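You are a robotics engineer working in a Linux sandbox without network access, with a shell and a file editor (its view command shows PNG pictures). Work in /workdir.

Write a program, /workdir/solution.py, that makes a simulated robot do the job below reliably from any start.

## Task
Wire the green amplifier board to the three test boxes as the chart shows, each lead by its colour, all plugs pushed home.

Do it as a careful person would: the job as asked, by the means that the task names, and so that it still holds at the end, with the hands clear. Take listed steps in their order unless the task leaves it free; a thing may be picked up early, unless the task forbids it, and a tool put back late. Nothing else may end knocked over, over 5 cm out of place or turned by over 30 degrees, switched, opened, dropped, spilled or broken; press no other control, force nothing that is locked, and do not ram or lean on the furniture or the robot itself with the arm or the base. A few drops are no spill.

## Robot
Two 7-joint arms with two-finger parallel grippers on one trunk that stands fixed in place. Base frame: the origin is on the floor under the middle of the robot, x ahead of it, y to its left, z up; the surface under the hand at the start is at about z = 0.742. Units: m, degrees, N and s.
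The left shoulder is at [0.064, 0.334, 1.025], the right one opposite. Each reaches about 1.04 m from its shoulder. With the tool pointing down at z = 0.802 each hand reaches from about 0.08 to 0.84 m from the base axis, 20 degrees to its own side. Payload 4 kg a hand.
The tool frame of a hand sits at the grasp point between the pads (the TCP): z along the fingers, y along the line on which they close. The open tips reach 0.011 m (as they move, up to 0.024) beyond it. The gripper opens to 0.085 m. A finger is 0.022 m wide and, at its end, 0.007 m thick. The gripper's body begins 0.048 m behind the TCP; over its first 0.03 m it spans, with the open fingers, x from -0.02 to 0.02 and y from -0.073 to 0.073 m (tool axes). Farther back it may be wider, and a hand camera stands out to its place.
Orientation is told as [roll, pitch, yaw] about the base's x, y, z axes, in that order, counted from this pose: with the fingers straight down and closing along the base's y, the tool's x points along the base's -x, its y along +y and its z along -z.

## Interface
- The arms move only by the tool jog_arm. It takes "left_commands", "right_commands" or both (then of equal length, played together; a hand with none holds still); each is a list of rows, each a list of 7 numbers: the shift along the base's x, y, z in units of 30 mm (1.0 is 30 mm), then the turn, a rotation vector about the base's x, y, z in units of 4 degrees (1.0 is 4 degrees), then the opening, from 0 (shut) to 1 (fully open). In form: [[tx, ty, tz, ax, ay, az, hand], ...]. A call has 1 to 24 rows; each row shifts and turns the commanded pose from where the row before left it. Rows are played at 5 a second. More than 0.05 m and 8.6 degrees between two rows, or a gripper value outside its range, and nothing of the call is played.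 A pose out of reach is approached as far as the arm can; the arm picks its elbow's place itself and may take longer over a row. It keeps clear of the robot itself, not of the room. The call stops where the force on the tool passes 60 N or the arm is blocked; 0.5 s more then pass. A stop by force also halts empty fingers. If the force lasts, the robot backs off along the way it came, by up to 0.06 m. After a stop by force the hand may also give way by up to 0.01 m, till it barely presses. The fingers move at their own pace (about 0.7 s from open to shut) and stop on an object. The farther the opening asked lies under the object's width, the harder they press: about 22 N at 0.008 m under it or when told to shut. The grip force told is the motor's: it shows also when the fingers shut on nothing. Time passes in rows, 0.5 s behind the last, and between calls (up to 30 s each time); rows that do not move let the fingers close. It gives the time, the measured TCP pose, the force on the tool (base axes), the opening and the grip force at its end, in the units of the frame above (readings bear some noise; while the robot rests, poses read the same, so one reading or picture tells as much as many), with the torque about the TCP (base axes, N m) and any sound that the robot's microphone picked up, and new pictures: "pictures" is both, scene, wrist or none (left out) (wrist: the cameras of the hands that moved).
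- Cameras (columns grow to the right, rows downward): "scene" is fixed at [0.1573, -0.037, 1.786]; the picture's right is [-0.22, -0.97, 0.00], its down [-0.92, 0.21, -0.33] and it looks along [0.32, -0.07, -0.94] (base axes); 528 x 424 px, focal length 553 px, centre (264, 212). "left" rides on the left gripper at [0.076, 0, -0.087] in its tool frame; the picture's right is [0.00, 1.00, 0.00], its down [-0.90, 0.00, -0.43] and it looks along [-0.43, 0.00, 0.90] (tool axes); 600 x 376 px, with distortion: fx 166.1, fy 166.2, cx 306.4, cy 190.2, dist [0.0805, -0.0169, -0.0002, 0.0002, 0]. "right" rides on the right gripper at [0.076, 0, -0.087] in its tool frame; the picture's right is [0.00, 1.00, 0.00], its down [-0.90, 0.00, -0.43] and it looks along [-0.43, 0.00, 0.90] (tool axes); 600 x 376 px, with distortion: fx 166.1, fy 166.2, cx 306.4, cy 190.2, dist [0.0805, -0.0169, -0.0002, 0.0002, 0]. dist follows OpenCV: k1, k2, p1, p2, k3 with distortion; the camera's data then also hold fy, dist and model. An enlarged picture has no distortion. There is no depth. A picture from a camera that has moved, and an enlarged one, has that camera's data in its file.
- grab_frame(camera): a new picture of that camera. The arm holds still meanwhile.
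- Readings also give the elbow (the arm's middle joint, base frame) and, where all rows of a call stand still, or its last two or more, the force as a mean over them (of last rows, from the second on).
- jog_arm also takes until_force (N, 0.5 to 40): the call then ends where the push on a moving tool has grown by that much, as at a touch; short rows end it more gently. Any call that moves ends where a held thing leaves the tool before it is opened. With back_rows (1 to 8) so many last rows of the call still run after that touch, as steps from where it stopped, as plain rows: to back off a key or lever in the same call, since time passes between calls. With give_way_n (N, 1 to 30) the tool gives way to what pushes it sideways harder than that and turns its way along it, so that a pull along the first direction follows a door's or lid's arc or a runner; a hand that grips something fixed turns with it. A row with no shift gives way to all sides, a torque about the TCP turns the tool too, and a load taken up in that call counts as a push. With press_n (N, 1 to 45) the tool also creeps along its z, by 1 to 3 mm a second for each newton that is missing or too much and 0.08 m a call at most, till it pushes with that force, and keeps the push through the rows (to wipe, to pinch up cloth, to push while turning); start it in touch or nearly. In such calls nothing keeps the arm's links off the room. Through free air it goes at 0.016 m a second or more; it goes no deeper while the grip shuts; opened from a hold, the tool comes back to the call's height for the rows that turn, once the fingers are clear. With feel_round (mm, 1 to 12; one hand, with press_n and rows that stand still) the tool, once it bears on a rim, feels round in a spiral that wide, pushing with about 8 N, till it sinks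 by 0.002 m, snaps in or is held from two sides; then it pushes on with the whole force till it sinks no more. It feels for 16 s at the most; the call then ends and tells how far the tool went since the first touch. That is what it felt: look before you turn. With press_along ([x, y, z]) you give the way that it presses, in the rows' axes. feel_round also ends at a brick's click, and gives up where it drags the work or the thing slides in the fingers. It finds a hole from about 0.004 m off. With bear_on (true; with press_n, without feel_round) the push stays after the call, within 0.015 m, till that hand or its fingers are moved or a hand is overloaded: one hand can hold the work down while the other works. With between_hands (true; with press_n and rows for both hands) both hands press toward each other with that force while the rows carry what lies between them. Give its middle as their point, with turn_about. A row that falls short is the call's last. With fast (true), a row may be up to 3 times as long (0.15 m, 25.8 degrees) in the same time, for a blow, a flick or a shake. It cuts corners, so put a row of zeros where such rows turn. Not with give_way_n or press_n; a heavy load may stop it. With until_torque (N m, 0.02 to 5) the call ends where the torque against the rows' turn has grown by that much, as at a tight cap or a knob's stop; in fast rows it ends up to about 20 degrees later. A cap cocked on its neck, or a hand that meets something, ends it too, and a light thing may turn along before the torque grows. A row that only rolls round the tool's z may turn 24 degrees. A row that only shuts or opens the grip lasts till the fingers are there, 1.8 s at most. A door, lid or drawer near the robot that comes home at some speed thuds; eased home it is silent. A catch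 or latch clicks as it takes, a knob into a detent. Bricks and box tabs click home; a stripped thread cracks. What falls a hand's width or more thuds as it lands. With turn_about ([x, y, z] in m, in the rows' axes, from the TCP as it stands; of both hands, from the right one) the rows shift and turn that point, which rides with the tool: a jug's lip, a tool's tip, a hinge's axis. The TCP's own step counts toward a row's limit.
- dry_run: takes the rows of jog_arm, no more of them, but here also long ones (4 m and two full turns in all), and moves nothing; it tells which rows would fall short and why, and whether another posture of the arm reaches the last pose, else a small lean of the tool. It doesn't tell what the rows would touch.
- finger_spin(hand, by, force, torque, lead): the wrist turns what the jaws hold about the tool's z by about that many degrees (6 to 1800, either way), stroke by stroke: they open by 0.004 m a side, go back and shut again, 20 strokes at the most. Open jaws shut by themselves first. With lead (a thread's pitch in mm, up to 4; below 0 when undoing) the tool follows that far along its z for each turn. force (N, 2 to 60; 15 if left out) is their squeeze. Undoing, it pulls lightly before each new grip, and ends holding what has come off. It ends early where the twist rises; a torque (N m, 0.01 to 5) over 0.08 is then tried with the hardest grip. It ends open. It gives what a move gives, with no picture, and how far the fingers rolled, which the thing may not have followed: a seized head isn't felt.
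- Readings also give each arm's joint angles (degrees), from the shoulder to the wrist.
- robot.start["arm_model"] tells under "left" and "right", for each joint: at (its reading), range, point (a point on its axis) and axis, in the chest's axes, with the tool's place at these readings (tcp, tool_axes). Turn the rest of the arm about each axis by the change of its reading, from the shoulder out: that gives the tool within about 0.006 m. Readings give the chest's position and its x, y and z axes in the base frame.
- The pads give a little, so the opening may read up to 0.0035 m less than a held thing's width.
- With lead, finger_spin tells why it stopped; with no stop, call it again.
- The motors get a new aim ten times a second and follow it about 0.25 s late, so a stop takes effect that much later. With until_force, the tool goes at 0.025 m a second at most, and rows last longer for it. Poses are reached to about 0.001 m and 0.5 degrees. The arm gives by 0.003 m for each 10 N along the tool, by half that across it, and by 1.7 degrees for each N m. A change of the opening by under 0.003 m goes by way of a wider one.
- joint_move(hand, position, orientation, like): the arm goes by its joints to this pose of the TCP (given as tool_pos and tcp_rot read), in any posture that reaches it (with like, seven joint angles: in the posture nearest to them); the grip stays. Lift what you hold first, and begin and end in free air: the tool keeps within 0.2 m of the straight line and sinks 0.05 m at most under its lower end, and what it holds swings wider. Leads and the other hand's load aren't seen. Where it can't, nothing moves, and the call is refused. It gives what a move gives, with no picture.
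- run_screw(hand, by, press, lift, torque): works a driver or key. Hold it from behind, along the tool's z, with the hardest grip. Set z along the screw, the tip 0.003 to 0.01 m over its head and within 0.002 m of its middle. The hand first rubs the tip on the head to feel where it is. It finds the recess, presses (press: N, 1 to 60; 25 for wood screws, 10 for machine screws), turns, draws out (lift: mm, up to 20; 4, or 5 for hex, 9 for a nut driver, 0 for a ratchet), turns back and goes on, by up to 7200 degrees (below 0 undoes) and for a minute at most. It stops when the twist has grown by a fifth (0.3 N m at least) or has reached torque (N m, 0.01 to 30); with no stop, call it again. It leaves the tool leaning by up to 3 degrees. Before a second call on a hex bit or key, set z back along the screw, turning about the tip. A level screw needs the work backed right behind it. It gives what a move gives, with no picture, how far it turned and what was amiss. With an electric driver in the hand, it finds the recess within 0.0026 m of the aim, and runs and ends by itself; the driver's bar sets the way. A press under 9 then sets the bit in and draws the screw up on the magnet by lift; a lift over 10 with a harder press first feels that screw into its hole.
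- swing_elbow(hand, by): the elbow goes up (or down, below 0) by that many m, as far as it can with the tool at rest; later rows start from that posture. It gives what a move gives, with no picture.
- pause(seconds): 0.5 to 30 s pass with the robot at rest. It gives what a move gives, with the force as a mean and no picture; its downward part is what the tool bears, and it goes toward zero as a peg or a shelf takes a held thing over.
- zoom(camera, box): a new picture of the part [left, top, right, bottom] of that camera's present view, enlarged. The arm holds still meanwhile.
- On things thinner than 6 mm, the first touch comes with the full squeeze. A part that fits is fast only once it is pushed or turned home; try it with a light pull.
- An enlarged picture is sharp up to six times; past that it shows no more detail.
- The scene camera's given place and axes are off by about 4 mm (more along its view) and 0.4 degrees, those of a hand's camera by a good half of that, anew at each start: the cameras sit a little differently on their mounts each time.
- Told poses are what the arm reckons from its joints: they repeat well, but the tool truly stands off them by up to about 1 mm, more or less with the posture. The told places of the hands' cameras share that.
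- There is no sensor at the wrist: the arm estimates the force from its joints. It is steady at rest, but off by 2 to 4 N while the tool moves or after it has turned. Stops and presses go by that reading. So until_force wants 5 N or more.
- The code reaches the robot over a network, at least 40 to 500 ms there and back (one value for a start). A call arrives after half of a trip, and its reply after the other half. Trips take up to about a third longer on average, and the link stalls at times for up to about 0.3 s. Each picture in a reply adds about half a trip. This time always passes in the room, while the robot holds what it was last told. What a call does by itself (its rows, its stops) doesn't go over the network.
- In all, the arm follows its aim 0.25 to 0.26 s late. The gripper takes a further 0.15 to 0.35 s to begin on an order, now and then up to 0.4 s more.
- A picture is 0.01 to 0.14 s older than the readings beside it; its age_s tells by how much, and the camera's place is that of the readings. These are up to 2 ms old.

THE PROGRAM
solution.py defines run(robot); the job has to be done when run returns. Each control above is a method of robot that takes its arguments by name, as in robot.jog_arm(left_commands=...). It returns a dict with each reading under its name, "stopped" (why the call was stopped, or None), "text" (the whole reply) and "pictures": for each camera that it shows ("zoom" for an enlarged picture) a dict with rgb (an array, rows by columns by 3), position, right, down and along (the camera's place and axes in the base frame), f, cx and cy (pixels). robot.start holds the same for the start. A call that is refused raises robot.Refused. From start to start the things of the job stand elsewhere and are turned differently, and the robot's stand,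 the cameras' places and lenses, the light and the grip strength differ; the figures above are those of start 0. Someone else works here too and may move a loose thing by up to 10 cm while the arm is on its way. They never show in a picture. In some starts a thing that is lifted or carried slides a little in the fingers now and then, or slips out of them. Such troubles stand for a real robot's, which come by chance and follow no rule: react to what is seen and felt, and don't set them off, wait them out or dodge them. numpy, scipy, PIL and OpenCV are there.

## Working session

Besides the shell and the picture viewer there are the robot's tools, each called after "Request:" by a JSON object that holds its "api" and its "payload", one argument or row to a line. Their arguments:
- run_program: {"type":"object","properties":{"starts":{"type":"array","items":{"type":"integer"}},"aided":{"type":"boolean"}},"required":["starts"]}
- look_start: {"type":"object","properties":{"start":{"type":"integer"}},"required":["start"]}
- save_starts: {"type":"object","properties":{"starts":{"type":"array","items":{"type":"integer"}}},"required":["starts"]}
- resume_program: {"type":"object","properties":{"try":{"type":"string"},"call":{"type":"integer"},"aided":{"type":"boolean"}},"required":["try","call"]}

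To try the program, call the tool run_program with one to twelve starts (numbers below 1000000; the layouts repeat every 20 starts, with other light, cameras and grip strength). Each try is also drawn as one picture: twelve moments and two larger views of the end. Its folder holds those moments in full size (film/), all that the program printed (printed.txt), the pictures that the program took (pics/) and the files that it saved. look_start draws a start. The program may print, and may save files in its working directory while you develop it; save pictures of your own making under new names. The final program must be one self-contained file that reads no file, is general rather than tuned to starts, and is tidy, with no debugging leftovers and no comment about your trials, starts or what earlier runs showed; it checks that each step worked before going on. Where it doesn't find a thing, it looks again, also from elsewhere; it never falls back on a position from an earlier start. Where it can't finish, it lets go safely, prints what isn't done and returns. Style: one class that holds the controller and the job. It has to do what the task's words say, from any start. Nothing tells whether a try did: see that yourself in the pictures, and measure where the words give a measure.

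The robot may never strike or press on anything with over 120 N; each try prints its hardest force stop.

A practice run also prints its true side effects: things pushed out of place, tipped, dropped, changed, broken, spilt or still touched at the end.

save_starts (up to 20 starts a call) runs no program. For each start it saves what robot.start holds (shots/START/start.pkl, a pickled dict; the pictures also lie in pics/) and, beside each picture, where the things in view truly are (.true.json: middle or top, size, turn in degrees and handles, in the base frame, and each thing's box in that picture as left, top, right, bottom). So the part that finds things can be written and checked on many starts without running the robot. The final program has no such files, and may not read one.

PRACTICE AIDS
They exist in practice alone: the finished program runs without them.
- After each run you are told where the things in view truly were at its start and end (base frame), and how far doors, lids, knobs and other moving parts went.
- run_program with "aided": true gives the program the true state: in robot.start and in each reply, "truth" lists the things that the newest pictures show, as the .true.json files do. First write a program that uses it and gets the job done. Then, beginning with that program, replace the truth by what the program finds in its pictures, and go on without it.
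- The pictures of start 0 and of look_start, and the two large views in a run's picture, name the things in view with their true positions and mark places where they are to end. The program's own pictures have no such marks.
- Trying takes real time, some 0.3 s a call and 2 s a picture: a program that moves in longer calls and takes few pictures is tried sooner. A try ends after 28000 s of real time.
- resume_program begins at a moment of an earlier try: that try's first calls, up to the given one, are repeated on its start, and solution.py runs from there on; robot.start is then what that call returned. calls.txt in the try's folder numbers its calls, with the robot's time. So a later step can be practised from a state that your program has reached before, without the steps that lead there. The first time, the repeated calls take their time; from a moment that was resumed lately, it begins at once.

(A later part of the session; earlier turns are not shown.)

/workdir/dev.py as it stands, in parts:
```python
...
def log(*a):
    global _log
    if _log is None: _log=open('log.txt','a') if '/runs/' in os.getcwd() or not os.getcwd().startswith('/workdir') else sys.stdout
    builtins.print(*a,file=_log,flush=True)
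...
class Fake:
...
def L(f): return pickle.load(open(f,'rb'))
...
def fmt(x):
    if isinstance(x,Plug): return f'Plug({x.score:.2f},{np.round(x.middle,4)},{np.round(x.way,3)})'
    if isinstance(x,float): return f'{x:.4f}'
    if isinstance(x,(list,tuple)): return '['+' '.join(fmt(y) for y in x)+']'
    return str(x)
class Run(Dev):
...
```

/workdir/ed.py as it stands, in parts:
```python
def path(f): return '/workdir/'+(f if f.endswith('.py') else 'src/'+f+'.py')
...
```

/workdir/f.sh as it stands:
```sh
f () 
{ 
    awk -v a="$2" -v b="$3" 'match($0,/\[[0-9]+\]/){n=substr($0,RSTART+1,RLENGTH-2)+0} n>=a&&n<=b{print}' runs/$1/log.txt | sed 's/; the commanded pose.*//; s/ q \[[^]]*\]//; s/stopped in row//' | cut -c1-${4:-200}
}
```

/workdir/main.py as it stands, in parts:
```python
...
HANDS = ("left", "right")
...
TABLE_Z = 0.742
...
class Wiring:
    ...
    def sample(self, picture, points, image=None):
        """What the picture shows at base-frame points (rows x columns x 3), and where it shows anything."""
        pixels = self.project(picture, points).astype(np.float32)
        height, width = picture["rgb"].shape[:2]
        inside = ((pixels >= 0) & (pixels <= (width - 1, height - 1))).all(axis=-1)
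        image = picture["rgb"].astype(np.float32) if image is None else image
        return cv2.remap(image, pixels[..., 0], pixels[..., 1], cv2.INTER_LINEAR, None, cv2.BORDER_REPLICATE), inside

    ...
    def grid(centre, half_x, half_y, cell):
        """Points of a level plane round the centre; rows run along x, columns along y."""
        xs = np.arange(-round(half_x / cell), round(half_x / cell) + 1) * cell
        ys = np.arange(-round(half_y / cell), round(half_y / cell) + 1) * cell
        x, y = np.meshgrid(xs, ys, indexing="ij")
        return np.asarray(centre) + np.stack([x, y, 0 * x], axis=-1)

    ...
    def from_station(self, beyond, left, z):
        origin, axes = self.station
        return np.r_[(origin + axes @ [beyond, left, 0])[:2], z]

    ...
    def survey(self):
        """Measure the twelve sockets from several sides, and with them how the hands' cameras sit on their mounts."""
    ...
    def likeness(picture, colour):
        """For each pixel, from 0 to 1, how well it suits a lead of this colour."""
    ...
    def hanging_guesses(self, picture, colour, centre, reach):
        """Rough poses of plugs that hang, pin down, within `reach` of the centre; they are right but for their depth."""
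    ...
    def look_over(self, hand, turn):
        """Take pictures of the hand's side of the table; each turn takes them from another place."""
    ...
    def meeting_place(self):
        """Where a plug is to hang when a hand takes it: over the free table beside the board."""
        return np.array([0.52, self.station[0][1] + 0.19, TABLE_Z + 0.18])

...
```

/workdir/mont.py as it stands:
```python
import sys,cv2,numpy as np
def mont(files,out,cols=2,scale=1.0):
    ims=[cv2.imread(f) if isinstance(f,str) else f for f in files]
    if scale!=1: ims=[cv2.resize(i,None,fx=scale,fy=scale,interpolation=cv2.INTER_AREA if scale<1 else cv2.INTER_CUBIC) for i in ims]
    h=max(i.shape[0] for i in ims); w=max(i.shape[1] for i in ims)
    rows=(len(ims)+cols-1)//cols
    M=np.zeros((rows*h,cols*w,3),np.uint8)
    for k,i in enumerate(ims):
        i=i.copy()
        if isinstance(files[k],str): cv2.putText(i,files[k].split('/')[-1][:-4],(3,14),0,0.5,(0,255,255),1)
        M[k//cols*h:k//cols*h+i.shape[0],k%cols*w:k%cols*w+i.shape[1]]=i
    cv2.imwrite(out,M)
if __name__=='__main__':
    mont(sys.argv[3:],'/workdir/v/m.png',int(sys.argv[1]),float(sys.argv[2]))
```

```bash
cd /workdir; cat > sm.sh <<'E'
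for r in runs/$1*; do echo == $r; grep "STEP" $r/log.txt | awk '{w=($5=="let"?$7:$6); if(w!="True") printf "%s%s:%s ", $2,$4,$5}'; echo; echo -n "  stands: "; grep "NOTE.* stands" $r/log.txt | sed 's/[][]/ /g' | awk '{printf "%.2f/%.1f ", $4,$NF*1000}'; echo; echo -n "  heard: "; grep HEARD $r/log.txt | sort | uniq -c | tr -s ' \n' ' '; echo; grep -c REFUSED $r/log.txt; grep "STOP" $r/log.txt | grep -v "grown\|until_force\|touch" | sed 's/.*STOP//' | cut -c1-90 | sort | uniq -c; done
E
bash sm.sh 024; grep -h "pushed\|OFFSET" runs/024*/log.txt | cut -c1-100
```

```text
== runs/024_start38
[385]blue:second [475]white:take [492]white:take [502]white:take [539]white:take [556]white:take [566]white:take [603]white:take 
  stands: 0.45/-0.5 0.40/-1.7 0.44/0.0 0.42/-1.7 0.45/0.2 0.39/-1.1 0.48/-0.4 0.40/-1.8 0.49/-0.2 0.37/-1.6 
  heard:  10 HEARD snap 1 HEARD thud 
1
      1  stopped in row 5 (left hand): the force on the tool changed by as much as was asked; the 
      5  stopped in row 7 (right hand): the force on the tool changed by as much as was asked; the
      1  stopped in row 9 (right hand): the force on the tool changed by as much as was asked; the
== runs/024_start40
[187]yellow:take 
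  stands: 0.48/-0.2 0.40/-1.7 0.26/-2.1 0.35/-1.5 0.42/0.5 0.41/0.9 0.40/-0.3 0.38/-1.7 0.28/-0.2 0.30/-0.3 0.46/0.0 0.31/0.1 
  heard:  12 HEARD snap 1 HEARD thud 
0
      1  stopped in row 11 (right hand): the held thing left the tool; the commanded pose is now t
      1  stopped in row 7 (left hand): the force on the tool changed by as much as was asked; the 
      1  stopped in row 7 (right hand): the force on the tool changed by as much as was asked; the
      1  stopped in row 9 (right hand): the force on the tool changed by as much as was asked; the
== runs/024_start45
[175]yellow:take [294]green:first [317]green:first [324]green:first [378]green:first [394]green:first 
  stands: 0.51/-0.8 0.42/-0.7 0.42/-2.1 0.41/-0.5 0.28/2.1 0.24/2.9 0.30/4.2 0.26/4.5 0.32/-1.3 0.47/-0.3 0.36/-1.2 0.27/-0.3 0.34/-0.3 0.49/0.2 0.22/-2.1 
  heard:  2 HEARD pop 14 HEARD snap 2 HEARD thud 
0
      1  stopped in row 8 (left hand): the force on the tool changed by as much as was asked; the 
      1  stopped in row 9 (left hand): the force on the tool changed by as much as was asked; the 
== runs/024_start49

  stands: 0.47/0.3 0.41/-1.7 0.42/-1.3 0.42/0.5 0.47/-0.6 0.35/-1.5 0.47/-0.4 0.38/-1.6 0.24/-2.4 0.27/-2.0 0.53/-0.4 0.22/8.9 
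  heard:  12 HEARD snap 2 HEARD thud 
1
      1  stopped in row 9 (right hand): the force on the tool changed by as much as was asked; the
OFFSET [-0.0172  0.0154  0.    ]
  [231] pic p051_gre_find_pushed left
NOTE [231] pushed 1.0551 [ 0.0162 -0.0156  0.    ] [0. 0. 0.]
OFFSET [-0.0169  0.0083  0.    ]
  [388] pic p084_blu_find_pushed right
NOTE [388] pushed 0.9283 [ 0.0174 -0.0078  0.    ] [0. 0. 0.]
OFFSET [-0.0111 -0.0127  0.    ]
  [296] pic p080_gre_find_pushed left
NOTE [296] pushed 1.0514 [0.012  0.0132 0.    ] [0. 0. 0.]
OFFSET [-0.0098  0.0166  0.    ]
  [406] pic p102_blu_find_pushed right
NOTE [406] pushed 0.3907 [-0.0012  0.0036  0.    ] [0. 0. 3.]
  [409] pic p104_blu_find_pushed right
NOTE [409] pushed 0.9453 [ 0.009  -0.0162  0.    ] [0. 0. 0.]
OFFSET [-0.0164 -0.0098  0.    ]
  [281] pic p070_gre_find_pushed left
NOTE [281] pushed 1.0405 [0.0156 0.0102 0.    ] [0. 0. 0.]
OFFSET [-0.0154 -0.0082  0.    ]
  [538] pic p123_blu_find_pushed right
NOTE [538] pushed 0.6926 [0.015 0.009 0.   ] [0. 0. 0.]
  [541] pic p125_blu_find_pushed right
NOTE [541] pushed 0.9502 [0.015  0.0084 0.    ] [0. 0. 0.]
OFFSET [-0.0134 -0.0155  0.    ]
  [297] pic p066_gre_find_pushed left
NOTE [297] pushed 1.0470 [0.0138 0.0162 0.    ] [0. 0. 0.]
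OFFSET [-0.0135 -0.0095  0.    ]
  [392] pic p085_blu_find_pushed right
NOTE [392] pushed 0.7410 [0.0132 0.0096 0.    ] [0. 0. 0.]
```

View /workdir/runs/024_start38/film.png

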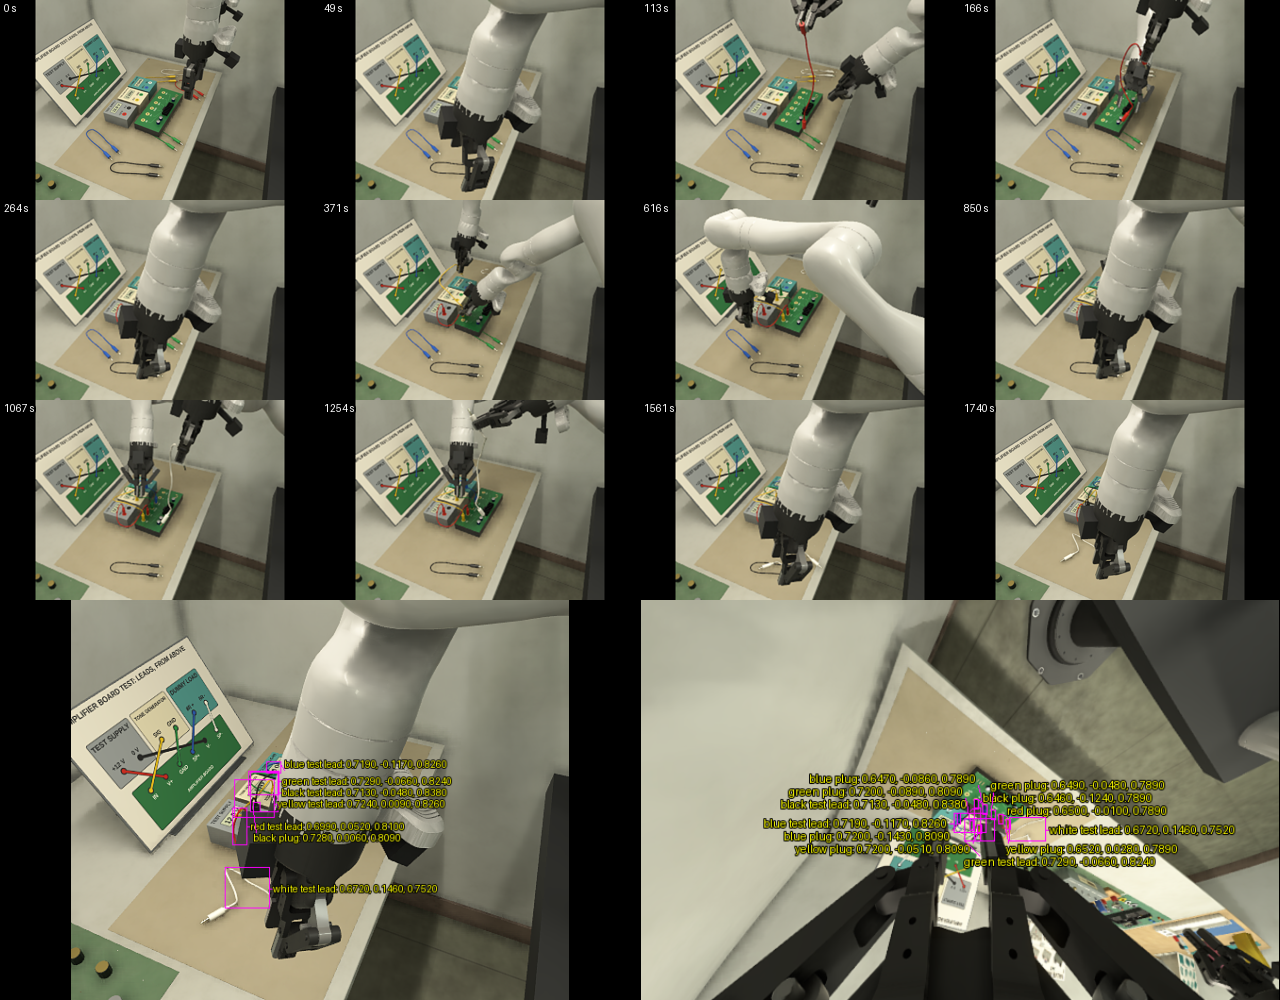

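```bash
cd /workdir && . ./f.sh; f 024_start38 425 512 175 | grep -v "swing_elbow"
```

```text
  [425] t965.4 jog_arm r [0.5849, -0.374, 0.8933] [0.0, 0.2, 12.3] F [1.4, -2.9, -3.2] gap 0.0188 
  [426] t966.5 jog_arm r [0.5854, -0.3745, 0.8232] [0.0, 0.2, 12.3] F [1.8, -1.5, -2.6] gap 0.0188 
  [427] pic p096_whi_take_lying right
NOTE [427] lying Plug(0.40,[ 0.5857 -0.374   0.748 ],[0.977 0.215 0.   ]) 0
  [428] t969.2 jog_arm r [0.5855, -0.374, 0.7887] [0.1, -0.1, 12.6] F [-0.5, 0.4, 2.1] gap 0.0188 
  [429] t971.0 jog_arm r [0.5858, -0.3736, 0.7684] [0.1, -0.1, 12.7] F [0.2, -1.4, -1.3] gap 0.0188 
  [430] t972.3 jog_arm r [0.5859, -0.3741, 0.7684] [0.1, -0.1, 12.6] F [-0.1, -1.3, -1.1] gap 0.0119 
  [431] t974.3 jog_arm r [0.5855, -0.3734, 0.829] [0.0, -0.1, 12.6] F [0.3, -1.1, -1.5] gap 0.0119 
  [432] t977.2 jog_arm r [0.586, -0.374, 1.0821] [0.0, -0.1, 12.6] F [-1.0, -0.8, -1.3] gap 0.0119 
  [433] t980.5 joint_move r [0.5808, -0.2809, 1.2325] [-3.3, -24.7, 13.2] F [-1.0, -1.1, -1.2] gap 0.0119 
<< pick True cpu 25.7
NOTE [433] STEP white pick True {'left': None, 'right': 'across'}
>> take_hanging [left white 0] [433]
REFUSED joint_move refused: it found no way there; nothing moved
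  [434] t987.4 joint_move r [0.5932, -0.0495, 1.1922] [-34.1, -3.8, 146.6] F [2.3, 1.7, 1.5] gap 0.0119 
  [435] t994.1 joint_move r [0.52, 0.1293, 1.252] [0.3, 60.1, -87.1] F [0.6, 3.0, -1.0] gap 0.0119 
  [436] t996.1 jog_arm l [0.4607, 0.3792, 1.099] [0.2, -15.1, 39.6] F [-0.9, -0.4, -3.4] gap 0.0053 
  [437] t998.4 jog_arm l [0.4336, 0.1803, 1.0108] [0.0, -34.9, 7.8] F [0.6, 0.7, -2.2] gap 0.0053 
  [438] pic p097_whi_find_hanging left
  [439] t1001.8 jog_arm l [0.4508, 0.0617, 1.0107] [0.3, -35.2, 7.8] F [-0.8, -0.4, -1.3] gap 0.0053 
  [440] pic p098_whi_find_hanging left
NOTE [440] hanging Plug(0.11,[0.5709 0.163  0.9254],[ 0.444 -0.045  0.895]) [0.0509 0.041  0.0034]
  [441] t1007.4 jog_arm l [0.4309, 0.2007, 0.9817] [-0.1, -34.9, 8.4] F [0.5, -0.2, -2.0] gap 0.0053 
  [442] pic p099_whi_find_hanging left
NOTE [442] hanging Plug(0.44,[0.5176 0.1391 0.9261],[ 0.058 -0.055  0.997]) [-0.0024  0.0171  0.0041]
<< find_hanging Plug(0.44,[0.5176 0.1391 0.9261],[ 0.058 -0.055  0.997]) cpu 7.7
NOTE [442] take [0 35.0000] 0.1274
  [443] t1012.7 jog_arm l [0.4636, 0.1284, 0.947] [2.0, -32.1, 8.9] F [-1.0, 0.1, -2.8] gap 0.0512 
  [444] t1014.4 jog_arm l [0.5122, 0.1387, 0.9454] [2.2, -32.3, 8.3] F [0.7, 0.3, -1.0] gap 0.0512 
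  [445] t1015.9 jog_arm l [0.512, 0.1387, 0.9453] [2.2, -32.3, 8.3] F [0.8, 0.0, -1.3] gap 0.0116 
  [446] pic p100_whi_take_hanging left
NOTE [446] grip left 0.4033 [0.006  0.0007 0.0182] [-0.5745  0.0089 -0.8185] 35.0649 0.0074 was [ 0.0055 -0.      0.0193] [-0.5746 -0.     -0.8185] 0.4033 0.4018
  [447] t1021.2 jog_arm l [0.4857, 0.1548, 0.9484] [1.0, -29.0, 9.4] F [-0.6, 0.1, 0.0] gap 0.0116 
  [447] t1021.2 jog_arm r [0.5882, 0.103, 1.2268] [-0.2, 60.0, -87.5] F [-0.7, 1.6, 2.0] gap 0.0119 
  [449] t1026.1 jog_arm l [0.4608, 0.1716, 0.952] [0.3, -24.8, 10.6] F [-0.8, 0.6, 0.9] gap 0.0116 
  [449] t1026.1 jog_arm r [0.6405, 0.0899, 1.168] [-0.1, 60.1, -87.5] F [-1.7, -1.0, -1.0] gap 0.0119 
  [451] t1030.9 jog_arm l [0.4603, 0.1724, 0.9518] [0.3, -24.8, 10.6] F [0.8, -0.3, -1.2] gap 0.0116 
  [451] t1030.9 jog_arm r [0.6201, 0.0764, 1.0945] [0.0, 60.0, -91.6] F [1.4, 0.7, 0.0] gap 0.0119 
  [453] t1035.6 jog_arm l [0.4593, 0.1719, 0.9517] [-0.3, -24.9, 10.8] F [0.2, -0.3, -0.8] gap 0.0116 
  [453] t1035.6 jog_arm r [0.6, 0.0613, 1.0229] [0.2, 60.2, -95.8] F [1.6, -0.5, 1.2] gap 0.0119 
<< take_hanging True cpu 10.0
NOTE [453] STEP white take True {'left': 'upright', 'right': 'across'}
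>> let_hang [right] [453]
  [455] t1042.0 jog_arm l [0.4707, 0.1427, 1.0629] [0.0, -20.1, 9.7] F [-0.8, -0.1, -0.1] gap 0.0116 
  [455] t1042.0 jog_arm r [0.6116, 0.0535, 1.0624] [0.0, 60.1, -96.9] F [-1.5, -0.8, -1.1] gap 0.0119 
  [457] t1048.2 jog_arm l [0.4821, 0.1151, 1.1739] [-0.1, -15.1, 8.2] F [0.5, -0.7, -0.5] gap 0.0116 
  [457] t1048.2 jog_arm r [0.6219, 0.0451, 1.103] [0.1, 60.0, -97.8] F [-1.7, 0.8, -0.7] gap 0.0119 
  [458] t1049.7 jog_arm r [0.6219, 0.0452, 1.1029] [0.1, 60.0, -97.8] F [-1.7, 1.0, -0.1] gap 0.0505 
  [459] t1051.2 jog_arm r [0.6217, -0.025, 1.1233] [0.2, 60.1, -97.8] F [0.9, 0.8, -1.0] gap 0.0505 
<< let_hang True cpu 0.0
NOTE [459] STEP white let go True {'left': 'upright', 'right': None}
>> take_hanging [right white 0] [459]
  [460] t1052.1 jog_arm l [0.4823, 0.1149, 1.1735] [-0.1, -15.0, 8.2] F [-0.1, -0.7, 0.6] gap 0.0116 
  [461] t1054.0 jog_arm r [0.6217, -0.0249, 1.1229] [0.1, 60.0, -97.8] F [1.5, 0.2, -0.8] gap 0.0053 
  [462] t1059.6 jog_arm r [0.6098, 0.0712, 1.0092] [0.0, -35.1, 107.7] F [-1.1, -2.3, 2.5] gap 0.0053 
  [463] pic p101_whi_find_hanging right
  [464] t1062.5 jog_arm r [0.4955, 0.0332, 1.0117] [-0.2, -35.2, 107.8] F [1.0, -1.7, 1.3] gap 0.0053 
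  [465] pic p102_whi_find_hanging right
NOTE [465] hanging Plug(0.07,[0.5822 0.1003 0.9347],[-0.067  0.912  0.404]) [ 0.0622 -0.0217  0.0127]
  [466] t1067.2 jog_arm r [0.6294, 0.0759, 0.9797] [0.3, -34.8, 107.5] F [-0.4, -0.4, 2.6] gap 0.0053 
  [467] pic p103_whi_find_hanging right
NOTE [467] hanging Plug(0.10,[0.5074 0.0669 0.9521],[ 0.189 -0.002  0.982]) [-0.0126 -0.0551  0.0301]
  [468] t1071.9 jog_arm r [0.4755, 0.0277, 0.9816] [0.0, -34.9, 107.6] F [0.8, -1.6, 1.9] gap 0.0053 
  [469] pic p104_whi_find_hanging right
NOTE [469] hanging Plug(0.11,[0.4446 0.1253 0.9813],[-0.22   0.233  0.947]) [-0.0754  0.0033  0.0593]
  [470] t1076.8 jog_arm r [0.595, 0.0551, 1.0508] [0.2, -34.7, 107.6] F [-1.2, 0.0, 2.5] gap 0.0053 
  [471] pic p105_whi_find_hanging right
NOTE [471] hanging Plug(0.11,[0.4642 0.0651 0.9897],[ 0.27  -0.076  0.96 ]) [-0.0558 -0.0569  0.0677]
  [472] t1082.1 jog_arm r [0.5072, 0.0267, 1.0514] [-0.5, -35.5, 107.8] F [0.8, 0.5, 2.0] gap 0.0053 
  [473] pic p106_whi_find_hanging right
NOTE [473] hanging Plug(0.05,[0.4538 0.2047 1.0059],[-0.057  0.15   0.987]) [-0.0662  0.0827  0.0839]
  [474] t1087.3 jog_arm r [0.6107, 0.0699, 1.0096] [0.5, -34.9, 107.6] F [-1.8, -1.3, 0.7] gap 0.0053 
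  [475] pic p107_whi_find_hanging right
NOTE [475] hanging Plug(0.14,[0.6181 0.1587 0.9727],[-0.127  0.926  0.355]) [0.0981 0.0367 0.0507]
<< find_hanging None cpu 20.3
<< take_hanging False cpu 20.4
NOTE [475] STEP white take False {'left': 'upright', 'right': None}
  [476] t1095.0 joint_move r [0.4395, -0.3104, 1.1704] [0.1, -15.3, 36.6] F [1.0, -1.1, -0.3] gap 0.0053 
>> take_hanging [right white 1] [476]
  [477] t1097.1 joint_move l [0.4825, 0.1319, 1.1731] [-0.1, -14.8, -17.1] F [1.8, -0.2, 0.3] gap 0.0116 
  [478] t1098.0 jog_arm r [0.44, -0.3101, 1.1703] [0.1, -15.2, 36.7] F [1.2, 0.7, 0.7] gap 0.0053 
  [479] t1102.1 jog_arm r [0.6106, 0.0673, 1.0116] [0.0, -34.8, 107.6] F [-0.5, -2.0, 1.1] gap 0.0053 
  [480] pic p108_whi_find_hanging right
  [481] t1105.7 jog_arm r [0.4959, 0.0358, 1.0088] [0.1, -34.7, 107.6] F [-0.7, -0.2, 0.2] gap 0.0053 
  [482] pic p109_whi_find_hanging right
NOTE [482] hanging Plug(0.06,[0.5818 0.1002 0.9343],[-0.06   0.906  0.419]) [ 0.0618 -0.0218  0.0123]
  [483] t1110.2 jog_arm r [0.629, 0.0761, 0.9819] [0.1, -35.2, 107.5] F [-1.4, -2.0, 2.4] gap 0.0053 
  [484] pic p110_whi_find_hanging right
NOTE [484] hanging Plug(0.13,[0.5086 0.0658 0.9522],[ 0.194 -0.007  0.981]) [-0.0114 -0.0562  0.0302]
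  [485] t1115.3 jog_arm r [0.4767, 0.0274, 0.9807] [-0.2, -35.2, 107.5] F [-1.3, -1.0, 3.5] gap 0.0053 
  [486] pic p111_whi_find_hanging right
NOTE [486] hanging Plug(0.09,[0.4999 0.0719 0.9477],[ 0.297 -0.081  0.951]) [-0.0201 -0.0501  0.0257]
  [487] t1121.0 jog_arm r [0.594, 0.0545, 1.0507] [0.0, -34.9, 107.9] F [-2.1, -3.1, 1.8] gap 0.0053 
  [488] pic p112_whi_find_hanging right
NOTE [488] hanging Plug(0.13,[0.4656 0.0638 0.991 ],[ 0.249 -0.055  0.967]) [-0.0544 -0.0582  0.069 ]
  [489] t1126.8 jog_arm r [0.5077, 0.0267, 1.0503] [-0.2, -34.9, 107.9] F [-0.4, 0.1, 2.6] gap 0.0053 
  [490] pic p113_whi_find_hanging right
NOTE [490] hanging Plug(0.03,[0.6014 0.1126 1.0037],[-0.144  0.982  0.123]) [ 0.0814 -0.0094  0.0817]
  [491] t1132.4 jog_arm r [0.6101, 0.0692, 1.0124] [0.1, -34.9, 107.5] F [-0.5, -1.5, -0.2] gap 0.0053 
  [492] pic p114_whi_find_hanging right
NOTE [492] hanging Plug(0.16,[0.6003 0.1034 0.9999],[-0.255  0.928  0.271]) [ 0.0803 -0.0186  0.0779]
<< find_hanging None cpu 20.9
<< take_hanging False cpu 21.0
NOTE [492] STEP white take False {'left': 'upright', 'right': None}
  [493] t1139.8 jog_arm r [0.4398, -0.309, 1.1672] [0.0, -15.3, 36.6] F [-0.4, -0.7, 0.1] gap 0.0053 
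>> lay_down [left] [493]
  [494] t1143.3 joint_move l [0.5601, 0.172, 1.1224] [0.1, -19.9, 15.0] F [0.2, 0.0, -0.3] gap 0.0116 
  [495] t1145.6 jog_arm l [0.5599, 0.1721, 0.9407] [-0.1, -20.2, 14.6] F [-0.2, 0.8, 0.5] gap 0.0116 
  [496] t1147.8 jog_arm l [0.4498, 0.1721, 0.8326] [-0.1, -19.9, 10.4] F [0.6, -0.8, 0.1] gap 0.0116 
  [497] t1150.1 jog_arm l [0.4502, 0.1728, 0.7968] [0.0, -19.7, 10.4] F [0.5, 0.3, 1.7] gap 0.0116 
  [498] t1151.4 jog_arm l [0.45, 0.1724, 0.7975] [-0.1, -19.7, 10.4] F [0.4, 0.3, 1.5] gap 0.0505 
  [499] t1153.1 jog_arm l [0.4496, 0.1722, 0.932] [-0.1, -19.8, 10.4] F [-0.4, 1.0, 1.5] gap 0.0505 
  [500] t1160.3 joint_move l [0.5797, 0.1719, 0.9918] [0.3, -65.0, -14.9] F [0.0, 0.0, 2.9] gap 0.0505 
  [501] t1170.7 joint_move l [0.5799, 0.1722, 0.9916] [-0.4, 65.0, -179.7] F [-4.1, -1.1, 1.4] gap 0.0505 
  [502] t1186.0 joint_move l [0.4599, 0.3806, 1.0997] [-0.2, -15.0, 39.5] F [-1.4, 0.8, 0.1] gap 0.0505 
<< lay_down None cpu 0.2
NOTE [502] STEP white take False {'left': None, 'right': None}
>> pick [white] [502]
  [503] t1188.5 jog_arm l [0.6016, 0.1338, 1.0123] [0.1, -10.0, 12.8] F [-0.4, 0.7, 1.2] gap 0.0508 
  [504] pic p115_whi_look_over left
  [505] pic p116_whi_look_over left
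  [506] pic p117_whi_look_over left
  [507] pic p118_whi_look_over left
  [508] t1192.3 jog_arm l [0.4607, 0.3809, 1.0998] [0.0, -15.1, 39.2] F [-1.5, 0.2, 0.9] gap 0.0505 
  [509] t1195.2 jog_arm r [0.5817, -0.2657, 1.0135] [0.1, -9.8, 40.8] F [0.2, -4.2, -1.5] gap 0.0053 
  [510] pic p119_whi_look_over right
  [511] pic p120_whi_look_over right
<< spot_lead Plug(0.57,[0.4894 0.2981 0.748 ],[ 0.444 -0.896  0.   ]) cpu 17.0
  [512] t1214.9 jog_arm r [0.4399, -0.3119, 1.1699] [0.2, -15.0, 36.5] F [0.5, -2.9, 0.7] gap 0.0053 
```

```bash
cd /workdir && R=runs/024_start38; python3 mont.py 3 0.75 $R/p097*.png $R/p099*.png $R/p100*.png $R/p101*.png $R/p102*.png $R/p103*.png $R/p104*.png $R/p105*.png $R/p106*.png; . ./f.sh; f 024_start38 512 612 150 | grep "NOTE\|<<"
```

```text
NOTE [517] lying Plug(0.58,[0.4874 0.2953 0.748 ],[ 0.447 -0.895  0.   ]) 0.0050
<< pick True cpu 20.7
NOTE [523] STEP white pick True {'left': 'across', 'right': None}
NOTE [529] hanging Plug(0.11,[0.5415 0.1488 0.8827],[0.253 0.778 0.575]) [ 0.0215  0.0268 -0.0393]
NOTE [531] hanging Plug(0.12,[0.5088 0.0646 0.9509],[0.189 0.031 0.981]) [-0.0112 -0.0574  0.0289]
NOTE [533] hanging Plug(0.11,[0.4567 0.0921 0.9782],[ 0.242 -0.845  0.477]) [-0.0633 -0.0299  0.0562]
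NOTE [535] hanging Plug(0.14,[0.4691 0.0545 0.9931],[ 0.12  -0.488  0.864]) [-0.0509 -0.0675  0.0711]
NOTE [537] hanging Plug(0.09,[0.5966 0.0984 1.0089],[ 0.035  0.997 -0.072]) [ 0.0766 -0.0236  0.0869]
NOTE [539] hanging Plug(0.13,[0.6183 0.1548 0.9743],[-0.153  0.928  0.339]) [0.0983 0.0328 0.0523]
<< find_hanging None cpu 16.8
<< take_hanging False cpu 16.8
NOTE [539] STEP white take False {'left': 'across', 'right': None}
NOTE [546] hanging Plug(0.11,[0.542  0.1489 0.8827],[0.255 0.772 0.583]) [ 0.022   0.0269 -0.0393]
NOTE [548] hanging Plug(0.10,[0.5078 0.0657 0.9521],[0.19  0.001 0.982]) [-0.0122 -0.0563  0.0301]
NOTE [550] hanging Plug(0.13,[0.4566 0.0914 0.9771],[ 0.25  -0.898  0.361]) [-0.0634 -0.0306  0.0551]
NOTE [552] hanging Plug(0.12,[0.4657 0.0633 0.9902],[ 0.22  -0.018  0.975]) [-0.0543 -0.0587  0.0682]
NOTE [554] hanging Plug(0.11,[0.5092 0.1815 1.0098],[ 0.244 -0.553  0.797]) [-0.0108  0.0595  0.0878]
NOTE [556] hanging Plug(0.13,[0.5615 0.2293 0.9676],[-0.098  0.757  0.646]) [0.0415 0.1073 0.0456]
<< find_hanging None cpu 20.2
<< take_hanging False cpu 20.2
NOTE [556] STEP white take False {'left': 'across', 'right': None}
<< lay_down None cpu 0.2
NOTE [566] STEP white take False {'left': None, 'right': None}
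<< spot_lead Plug(0.62,[0.5516 0.1619 0.748 ],[0.515 0.857 0.   ]) cpu 18.4
NOTE [581] lying Plug(0.65,[0.5506 0.1612 0.748 ],[0.509 0.861 0.   ]) -0.0050
<< pick True cpu 23.2
NOTE [587] STEP white pick True {'left': 'across', 'right': None}
NOTE [593] hanging Plug(0.07,[0.5814 0.1015 0.9343],[-0.044  0.9    0.433]) [ 0.0614 -0.0205  0.0123]
NOTE [595] hanging Plug(0.11,[0.5083 0.0666 0.9522],[ 0.19  -0.001  0.982]) [-0.0117 -0.0554  0.0302]
NOTE [597] hanging Plug(0.09,[0.4995 0.0728 0.9483],[0.142 0.034 0.989]) [-0.0205 -0.0492  0.0263]
NOTE [599] hanging Plug(0.14,[0.4661 0.0629 0.9924],[ 0.227 -0.029  0.974]) [-0.0539 -0.0591  0.0704]
NOTE [601] hanging Plug(0.07,[0.5157 0.1661 1.017 ],[ 0.245 -0.462  0.852]) [-0.0043  0.0441  0.095 ]
NOTE [603] hanging Plug(0.14,[0.6182 0.1564 0.9739],[-0.128  0.928  0.35 ]) [0.0982 0.0344 0.0519]
<< find_hanging None cpu 21.6
<< take_hanging False cpu 21.7
NOTE [603] STEP white take False {'left': 'across', 'right': None}
```

View /workdir/v/m.png

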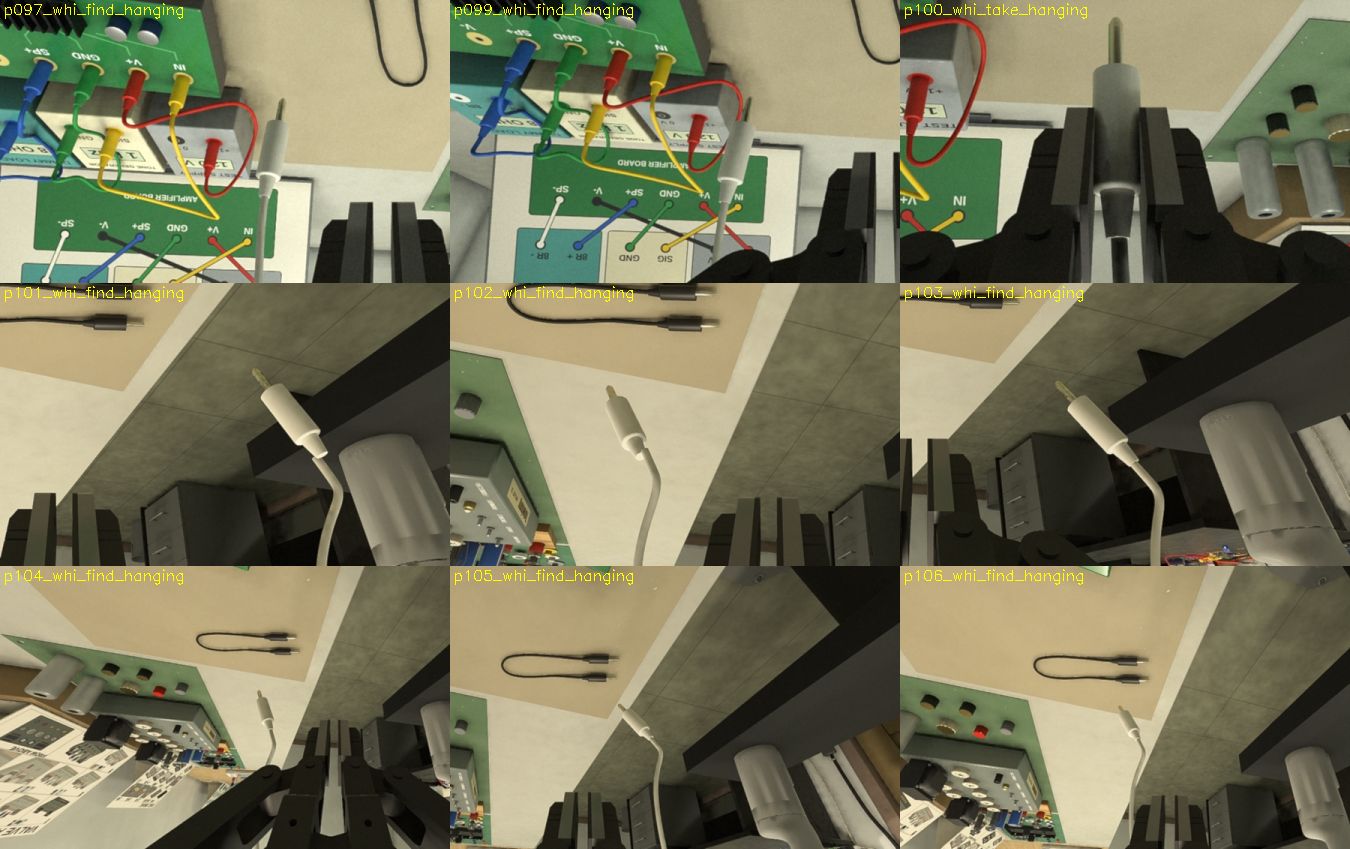

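```bash
cd /workdir && export OMP_NUM_THREADS=1; cat > t_w.py <<'E'
from dev import *
import glob
R='runs/024_start38/'
w=Run(Fake(18)); w.__dict__.update(L(R+'state0463.pk'))
ims=[]
for n,px in ((101,(385,175)),(102,(232,170)),(103,(262,185))):
    p=L(glob.glob(R+f'p{n}*.pkl')[0]); lk=w.likeness(p,'white')
    im=np.log(cv2.GaussianBlur(p['rgb'].astype(np.float32),(0,0),1)+6)
    print(p['rgb'][px[1],px[0]], 'tint',np.ptp(im[px[1],px[0]]).round(2),'light',(im[px[1],px[0]].max()-np.percentile(im.max(2),85)).round(2),'median rgb',np.median(p['rgb'].reshape(-1,3),axis=0))
    print([fmt(g) for g in w.hanging_guesses(p,'white',w.meeting_place(),0.05)])
    ims.append(np.vstack([p['rgb'][...,::-1],np.dstack([lk*255]*3).astype(np.uint8)]))
cv2.imwrite('v/m.png',cv2.resize(np.hstack(ims),None,fx=0.7,fy=0.7))
E
python3 t_w.py
```

```text
[181 170 138] tint 0.27 light -0.07 median rgb [95. 92. 68.]
['Plug(0.32,[0.4648 0.0845 0.9511],[-0.296  0.391  0.872])', 'Plug(0.24,[0.4639 0.0859 0.9551],[-0.296  0.391  0.872])', 'Plug(0.22,[0.5444 0.1093 0.8865],[0.209 0.664 0.717])', 'Plug(0.21,[0.565  0.1386 0.9081],[0.064 0.607 0.792])']
[129 121  88] tint 0.36 light -0.45 median rgb [124. 130.  94.]
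['Plug(0.25,[0.5841 0.1399 0.9813],[-0.024  0.502  0.865])', 'Plug(0.24,[0.5026 0.1445 0.9798],[-0.024  0.502  0.865])', 'Plug(0.23,[0.5395 0.1304 0.9378],[-0.306  0.468  0.829])', 'Plug(0.22,[0.5384 0.1126 0.9072],[-0.024  0.502  0.865])']
[155 146 116] tint 0.28 light -0.06 median rgb [78. 75. 57.]
['Plug(0.30,[0.4806 0.0846 0.9377],[-0.252  0.277  0.927])', 'Plug(0.29,[0.4791 0.0998 0.9852],[-0.252  0.277  0.927])', 'Plug(0.28,[0.4749 0.0721 0.9326],[-0.252  0.277  0.927])', 'Plug(0.28,[0.482  0.0843 0.9337],[-0.252  0.277  0.927])']
```

View /workdir/v/m.png

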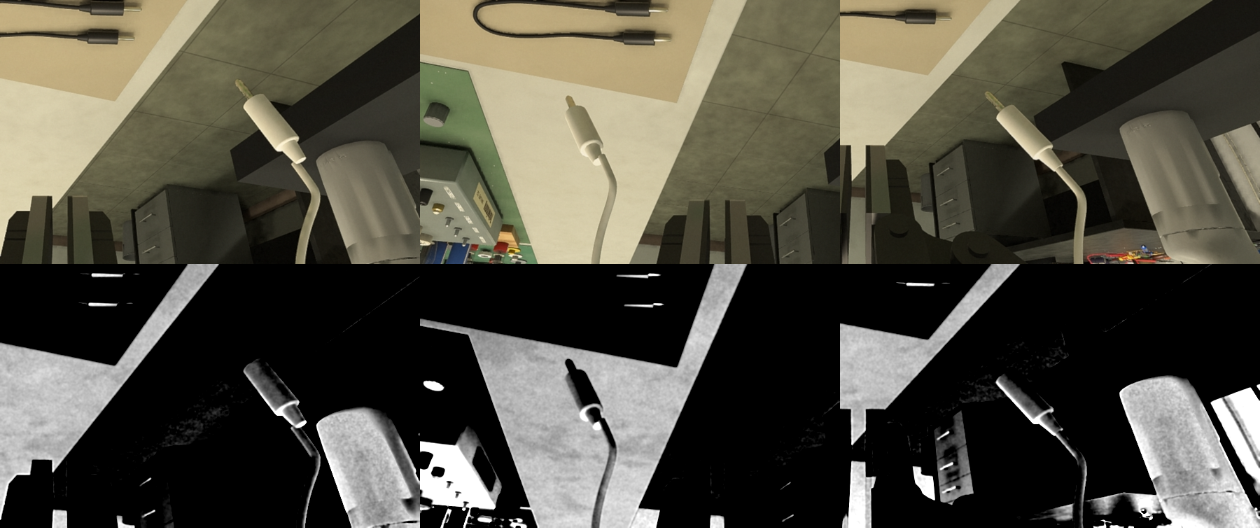

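```bash
cd /workdir && export OMP_NUM_THREADS=1; cat > t_wb.py <<'E'
from dev import *
import glob
def chroma(px): 
    l=np.log(np.mean(px,axis=0)+6); return np.array([l[0]-l[1],l[2]-l[1]])
rows=[]
for run in sorted(glob.glob('runs/0[12]*')):
    if not os.path.exists(run+'/start.pk') or not glob.glob(run+'/p*survey.pkl'): continue
    f=Fake(0); f.start=L(run+'/start.pk'); w=Run(f); sts=sorted(glob.glob(run+'/state*.pk')); w.__dict__.update(L(sts[min(40,len(sts)-1)]))
    for h in HANDS:
        rgb=f.start['pictures'][h]['rgb'].astype(float)
        fing=np.vstack([rgb[320:370,150:230].reshape(-1,3),rgb[320:370,385:465].reshape(-1,3)])
        ps=[p for p in map(L,sorted(glob.glob(run+'/p*survey.pkl'))) if p['cam']==h]
        mat=[];top=[]
        for p in ps:
            pts=np.array([[w.from_station(b,l,TABLE_Z) for b in np.linspace(-0.08,0.1,10)] for l in (-0.165,0.165)])
            v,ins=w.sample(p,pts); mat+=list(v[ins])
            a=p['rgb'].reshape(-1,3).astype(float); a=a[a.max(1)<250]; s=a.sum(1); top.append(chroma(a[s>np.percentile(s,98)]))
        white=[]
        for g in glob.glob(run+'/p*whi_take_lying.pkl')+glob.glob(run+'/p*whi_take_hanging.pkl'):
            p=L(g)
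            if p['cam']==h: white.append((g[-9:-4],chroma(p['rgb'][(slice(183,193) if 'lying' in g else slice(95,125)),295:305].reshape(-1,3)).round(2)))
        r=np.r_[chroma(fing),chroma([np.median(mat,axis=0)]),np.median(top,axis=0)]; rows.append(r)
        print(run[5:],h[0],r.round(2),fing.mean().round(),*[f'{a} {b}' for a,b in white[:2]])
rows=np.array(rows); print(rows.mean(0),rows.std(0)); print('fing-mat',(rows[:,:2]-rows[:,2:4]).std(0),'top-mat',(rows[:,4:]-rows[:,2:4]).std(0))
E
python3 t_wb.py | cut -c1-130; python3 mont.py 2 0.8 runs/024_start38/p002*.png shots/5/pics/000_right.png
```

```text
017_start0 l [-0.14 -0.07  0.01 -0.17  0.01 -0.07] 59.0 lying [ 0.01 -0.07] lying [ 0.01 -0.07]
017_start0 r [ 0.   -0.12  0.07 -0.19  0.03 -0.14] 84.0 lying [ 0.02 -0.12] nging [ 0.01 -0.11]
017_start14 l [-0.07 -0.08 -0.12 -0.21 -0.03 -0.15] 53.0 lying [-0.05 -0.08] lying [-0.04 -0.08]
017_start14 r [-0.   -0.1   0.05 -0.21  0.02 -0.1 ] 45.0 lying [ 0.01 -0.12] nging [-0.   -0.14]
017_start2 l [-0.08 -0.07  0.05 -0.18  0.   -0.07] 63.0
017_start2 r [-0.13 -0.09  0.09 -0.19  0.03 -0.11] 49.0
017_start9 l [-0.   -0.09  0.02 -0.13  0.02 -0.07] 40.0
017_start9 r [-0.   -0.06 -0.02 -0.15  0.02 -0.12] 52.0
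022_start25 l [-0.03 -0.08  0.04 -0.18  0.02 -0.07] 60.0 nging [-0.01 -0.08]
022_start25 r [-0.01 -0.08  0.03 -0.17  0.01 -0.08] 63.0 lying [-0.   -0.08] nging [-0.02 -0.12]
022_start29 l [-0.09 -0.09 -0.07 -0.14 -0.06 -0.11] 69.0 nging [-0.08 -0.12]
022_start29 r [-0.03 -0.08 -0.01 -0.11 -0.   -0.1 ] 51.0 lying [-0.01 -0.07] nging [-0.03 -0.15]
022_start34 l [-0.03 -0.07 -0.06 -0.2   0.   -0.15] 77.0 nging [-0.03 -0.12]
022_start34 r [ 0.01 -0.09  0.08 -0.22  0.02 -0.11] 70.0 lying [ 0.02 -0.1 ] nging [ 0.02 -0.17]
022_start37 l [-0.01 -0.06  0.05 -0.16  0.01 -0.07] 51.0 nging [ 0.01 -0.09]
022_start37 r [ 0.01 -0.07  0.07 -0.17  0.04 -0.13] 68.0 lying [ 0.03 -0.08] nging [ 0.01 -0.15]
023_start25 l [-0.03 -0.08  0.05 -0.18  0.02 -0.07] 60.0 nging [-0.01 -0.09]
023_start25 r [-0.01 -0.08  0.04 -0.16  0.01 -0.08] 63.0 lying [-0.01 -0.07] nging [-0.02 -0.09]
023_start29 l [-0.09 -0.09 -0.06 -0.09 -0.06 -0.11] 69.0 lying [-0.07 -0.07] nging [-0.08 -0.12]
023_start29 r [-0.03 -0.08  0.01 -0.13 -0.01 -0.1 ] 51.0 lying [-0.01 -0.09] nging [-0.03 -0.12]
023_start34 l [-0.03 -0.07 -0.06 -0.19  0.   -0.15] 77.0
023_start34 r [ 0.01 -0.09  0.07 -0.21  0.02 -0.11] 70.0
023_start37 l [-0.01 -0.06  0.04 -0.14  0.01 -0.07] 51.0
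023_start37 r [ 0.01 -0.07  0.06 -0.17  0.04 -0.13] 68.0
024_start38 l [-0.02 -0.11 -0.03 -0.25  0.01 -0.16] 68.0 lying [-0.01 -0.12] lying [-0.   -0.11]
024_start38 r [ 0.04 -0.18  0.09 -0.29  0.04 -0.14] 71.0 lying [ 0.06 -0.21]
024_start40 l [-0.14 -0.08 -0.07 -0.14  0.01 -0.09] 71.0 nging [-0.01 -0.15]
024_start40 r [-0.04 -0.06  0.   -0.17 -0.03 -0.08] 85.0 lying [-0.03 -0.06] nging [-0.08 -0.14]
024_start45 l [-0.07 -0.02  0.02 -0.09 -0.04 -0.05] 70.0 nging [-0.07 -0.05]
024_start45 r [-0.03 -0.1  -0.01 -0.17 -0.02 -0.09] 59.0 lying [-0.02 -0.08] nging [-0.03 -0.09]
024_start49 l [ 0.   -0.1  -0.04 -0.12  0.02 -0.1 ] 49.0 nging [ 0.01 -0.12]
024_start49 r [-0.02 -0.06 -0.05 -0.14  0.01 -0.11] 46.0 lying [-0.  -0.1] nging [-0.   -0.16]
[-0.0334 -0.0822  0.0102 -0.1692  0.0053 -0.1025] [0.0452 0.0248 0.0539 0.0412 0.0256 0.0286]
fing-mat [0.0544 0.032 ] top-mat [0.043  0.0365]
```

View /workdir/v/m.png

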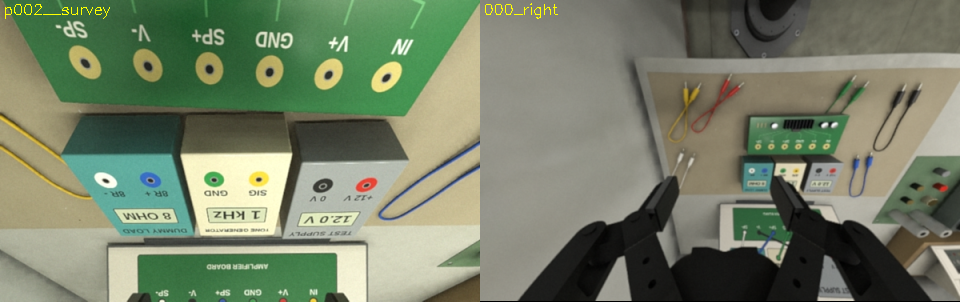

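```bash
cd /workdir && export OMP_NUM_THREADS=1; cat > t_wb2.py <<'E'
from dev import *
import glob
def ch(px):
    l=np.log(px.reshape(-1,3).astype(float)+6); return np.median(l[:,[0,2]]-l[:,[1]],axis=0)
rows=[];seen=set()
for run in sorted(glob.glob('runs/0[12]*')):
    if not os.path.exists(run+'/start.pk') or not glob.glob(run+'/p*look_over.pkl') or run[9:] in seen: continue
    seen.add(run[9:])
    f=Fake(0); f.start=L(run+'/start.pk'); w=Run(f); sts=sorted(glob.glob(run+'/state*.pk')); w.__dict__.update(L(sts[min(40,len(sts)-1)]))
    for h in HANDS:
        p=f.start['pictures'][h]
        v,ins=w.sample(p,w.grid((0.5,-0.05,TABLE_Z),0.15,0.35,0.005))
        ps=[q for q in map(L,sorted(glob.glob(run+'/p*_pick.pkl'))) if q['cam']==h]
        if not ps: continue
        mat=np.median([ch(q['rgb'][100:280,200:400]) for q in ps],axis=0)
        a=p['rgb'].reshape(-1,3); b=a[a.sum(1)>np.median(a.sum(1))]
        r=np.r_[mat,ch(v[ins]),ch(p['rgb']),ch(b)]; rows.append(r); print(run[5:],h[0],r.round(2),ins.mean().round(2))
rows=np.array(rows); print(rows.mean(0),rows.std(0)); print([(rows[:,k:k+2]-rows[:,:2]).std(0) for k in (2,4,6)])
E
python3 t_wb2.py | cut -c1-130
```

```text
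017_start0 l [ 0.06 -0.2   0.01 -0.18  0.   -0.08  0.   -0.07] 1.0
017_start0 r [ 0.08 -0.23  0.03 -0.2   0.01 -0.11  0.01 -0.1 ] 0.78
017_start14 l [ 0.   -0.2  -0.03 -0.19 -0.06 -0.1  -0.06 -0.08] 1.0
017_start14 r [ 0.07 -0.22  0.04 -0.2   0.   -0.11  0.   -0.09] 0.94
017_start2 l [ 0.04 -0.18  0.04 -0.18 -0.01 -0.09 -0.01 -0.08] 1.0
017_start2 r [ 0.07 -0.21  0.05 -0.21  0.01 -0.11  0.01 -0.11] 0.73
017_start9 l [ 0.07 -0.2   0.06 -0.2   0.01 -0.1   0.01 -0.09] 1.0
017_start9 r [ 0.06 -0.2   0.06 -0.2  -0.01 -0.09 -0.01 -0.08] 0.97
022_start25 l [ 0.06 -0.18  0.06 -0.18  0.   -0.08  0.01 -0.06] 1.0
022_start25 r [ 0.05 -0.17  0.04 -0.17 -0.02 -0.06 -0.02 -0.05] 0.89
022_start29 l [-0.03 -0.18 -0.03 -0.18 -0.08 -0.08 -0.08 -0.07] 0.99
022_start29 r [ 0.04 -0.2   0.03 -0.18 -0.03 -0.08 -0.02 -0.07] 0.96
022_start34 l [ 0.04 -0.2  -0.   -0.18 -0.03 -0.08 -0.03 -0.07] 1.0
022_start34 r [ 0.08 -0.23  0.03 -0.2   0.01 -0.1   0.01 -0.09] 0.99
022_start37 l [ 0.05 -0.16  0.05 -0.15  0.   -0.06  0.   -0.05] 1.0
022_start37 r [ 0.08 -0.19  0.06 -0.17  0.01 -0.08  0.02 -0.07] 0.97
024_start38 l [ 0.05 -0.24  0.01 -0.22 -0.01 -0.14 -0.01 -0.12] 1.0
024_start38 r [ 0.1  -0.33  0.07 -0.29  0.04 -0.2   0.04 -0.18] 1.0
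024_start40 l [ 0.04 -0.21  0.   -0.19 -0.01 -0.11 -0.01 -0.09] 1.0
024_start40 r [ 0.01 -0.19 -0.01 -0.17 -0.05 -0.07 -0.05 -0.06] 0.96
024_start45 l [-0.01 -0.14 -0.01 -0.14 -0.07 -0.03 -0.06 -0.03] 1.0
024_start45 r [ 0.02 -0.19  0.02 -0.19 -0.04 -0.07 -0.04 -0.07] 0.88
024_start49 l [ 0.07 -0.21  0.07 -0.21  0.   -0.11  0.01 -0.1 ] 1.0
024_start49 r [ 0.05 -0.2   0.04 -0.2  -0.02 -0.09 -0.02 -0.09] 0.98
[ 0.0488 -0.2032  0.0282 -0.1909 -0.015  -0.0936 -0.0116 -0.0822] [0.0302 0.0339 0.0292 0.0282 0.0282 0.0309 0.0273 0.0281]
[array([0.0167, 0.0104]), array([0.0058, 0.0094]), array([0.0068, 0.0089])]
```

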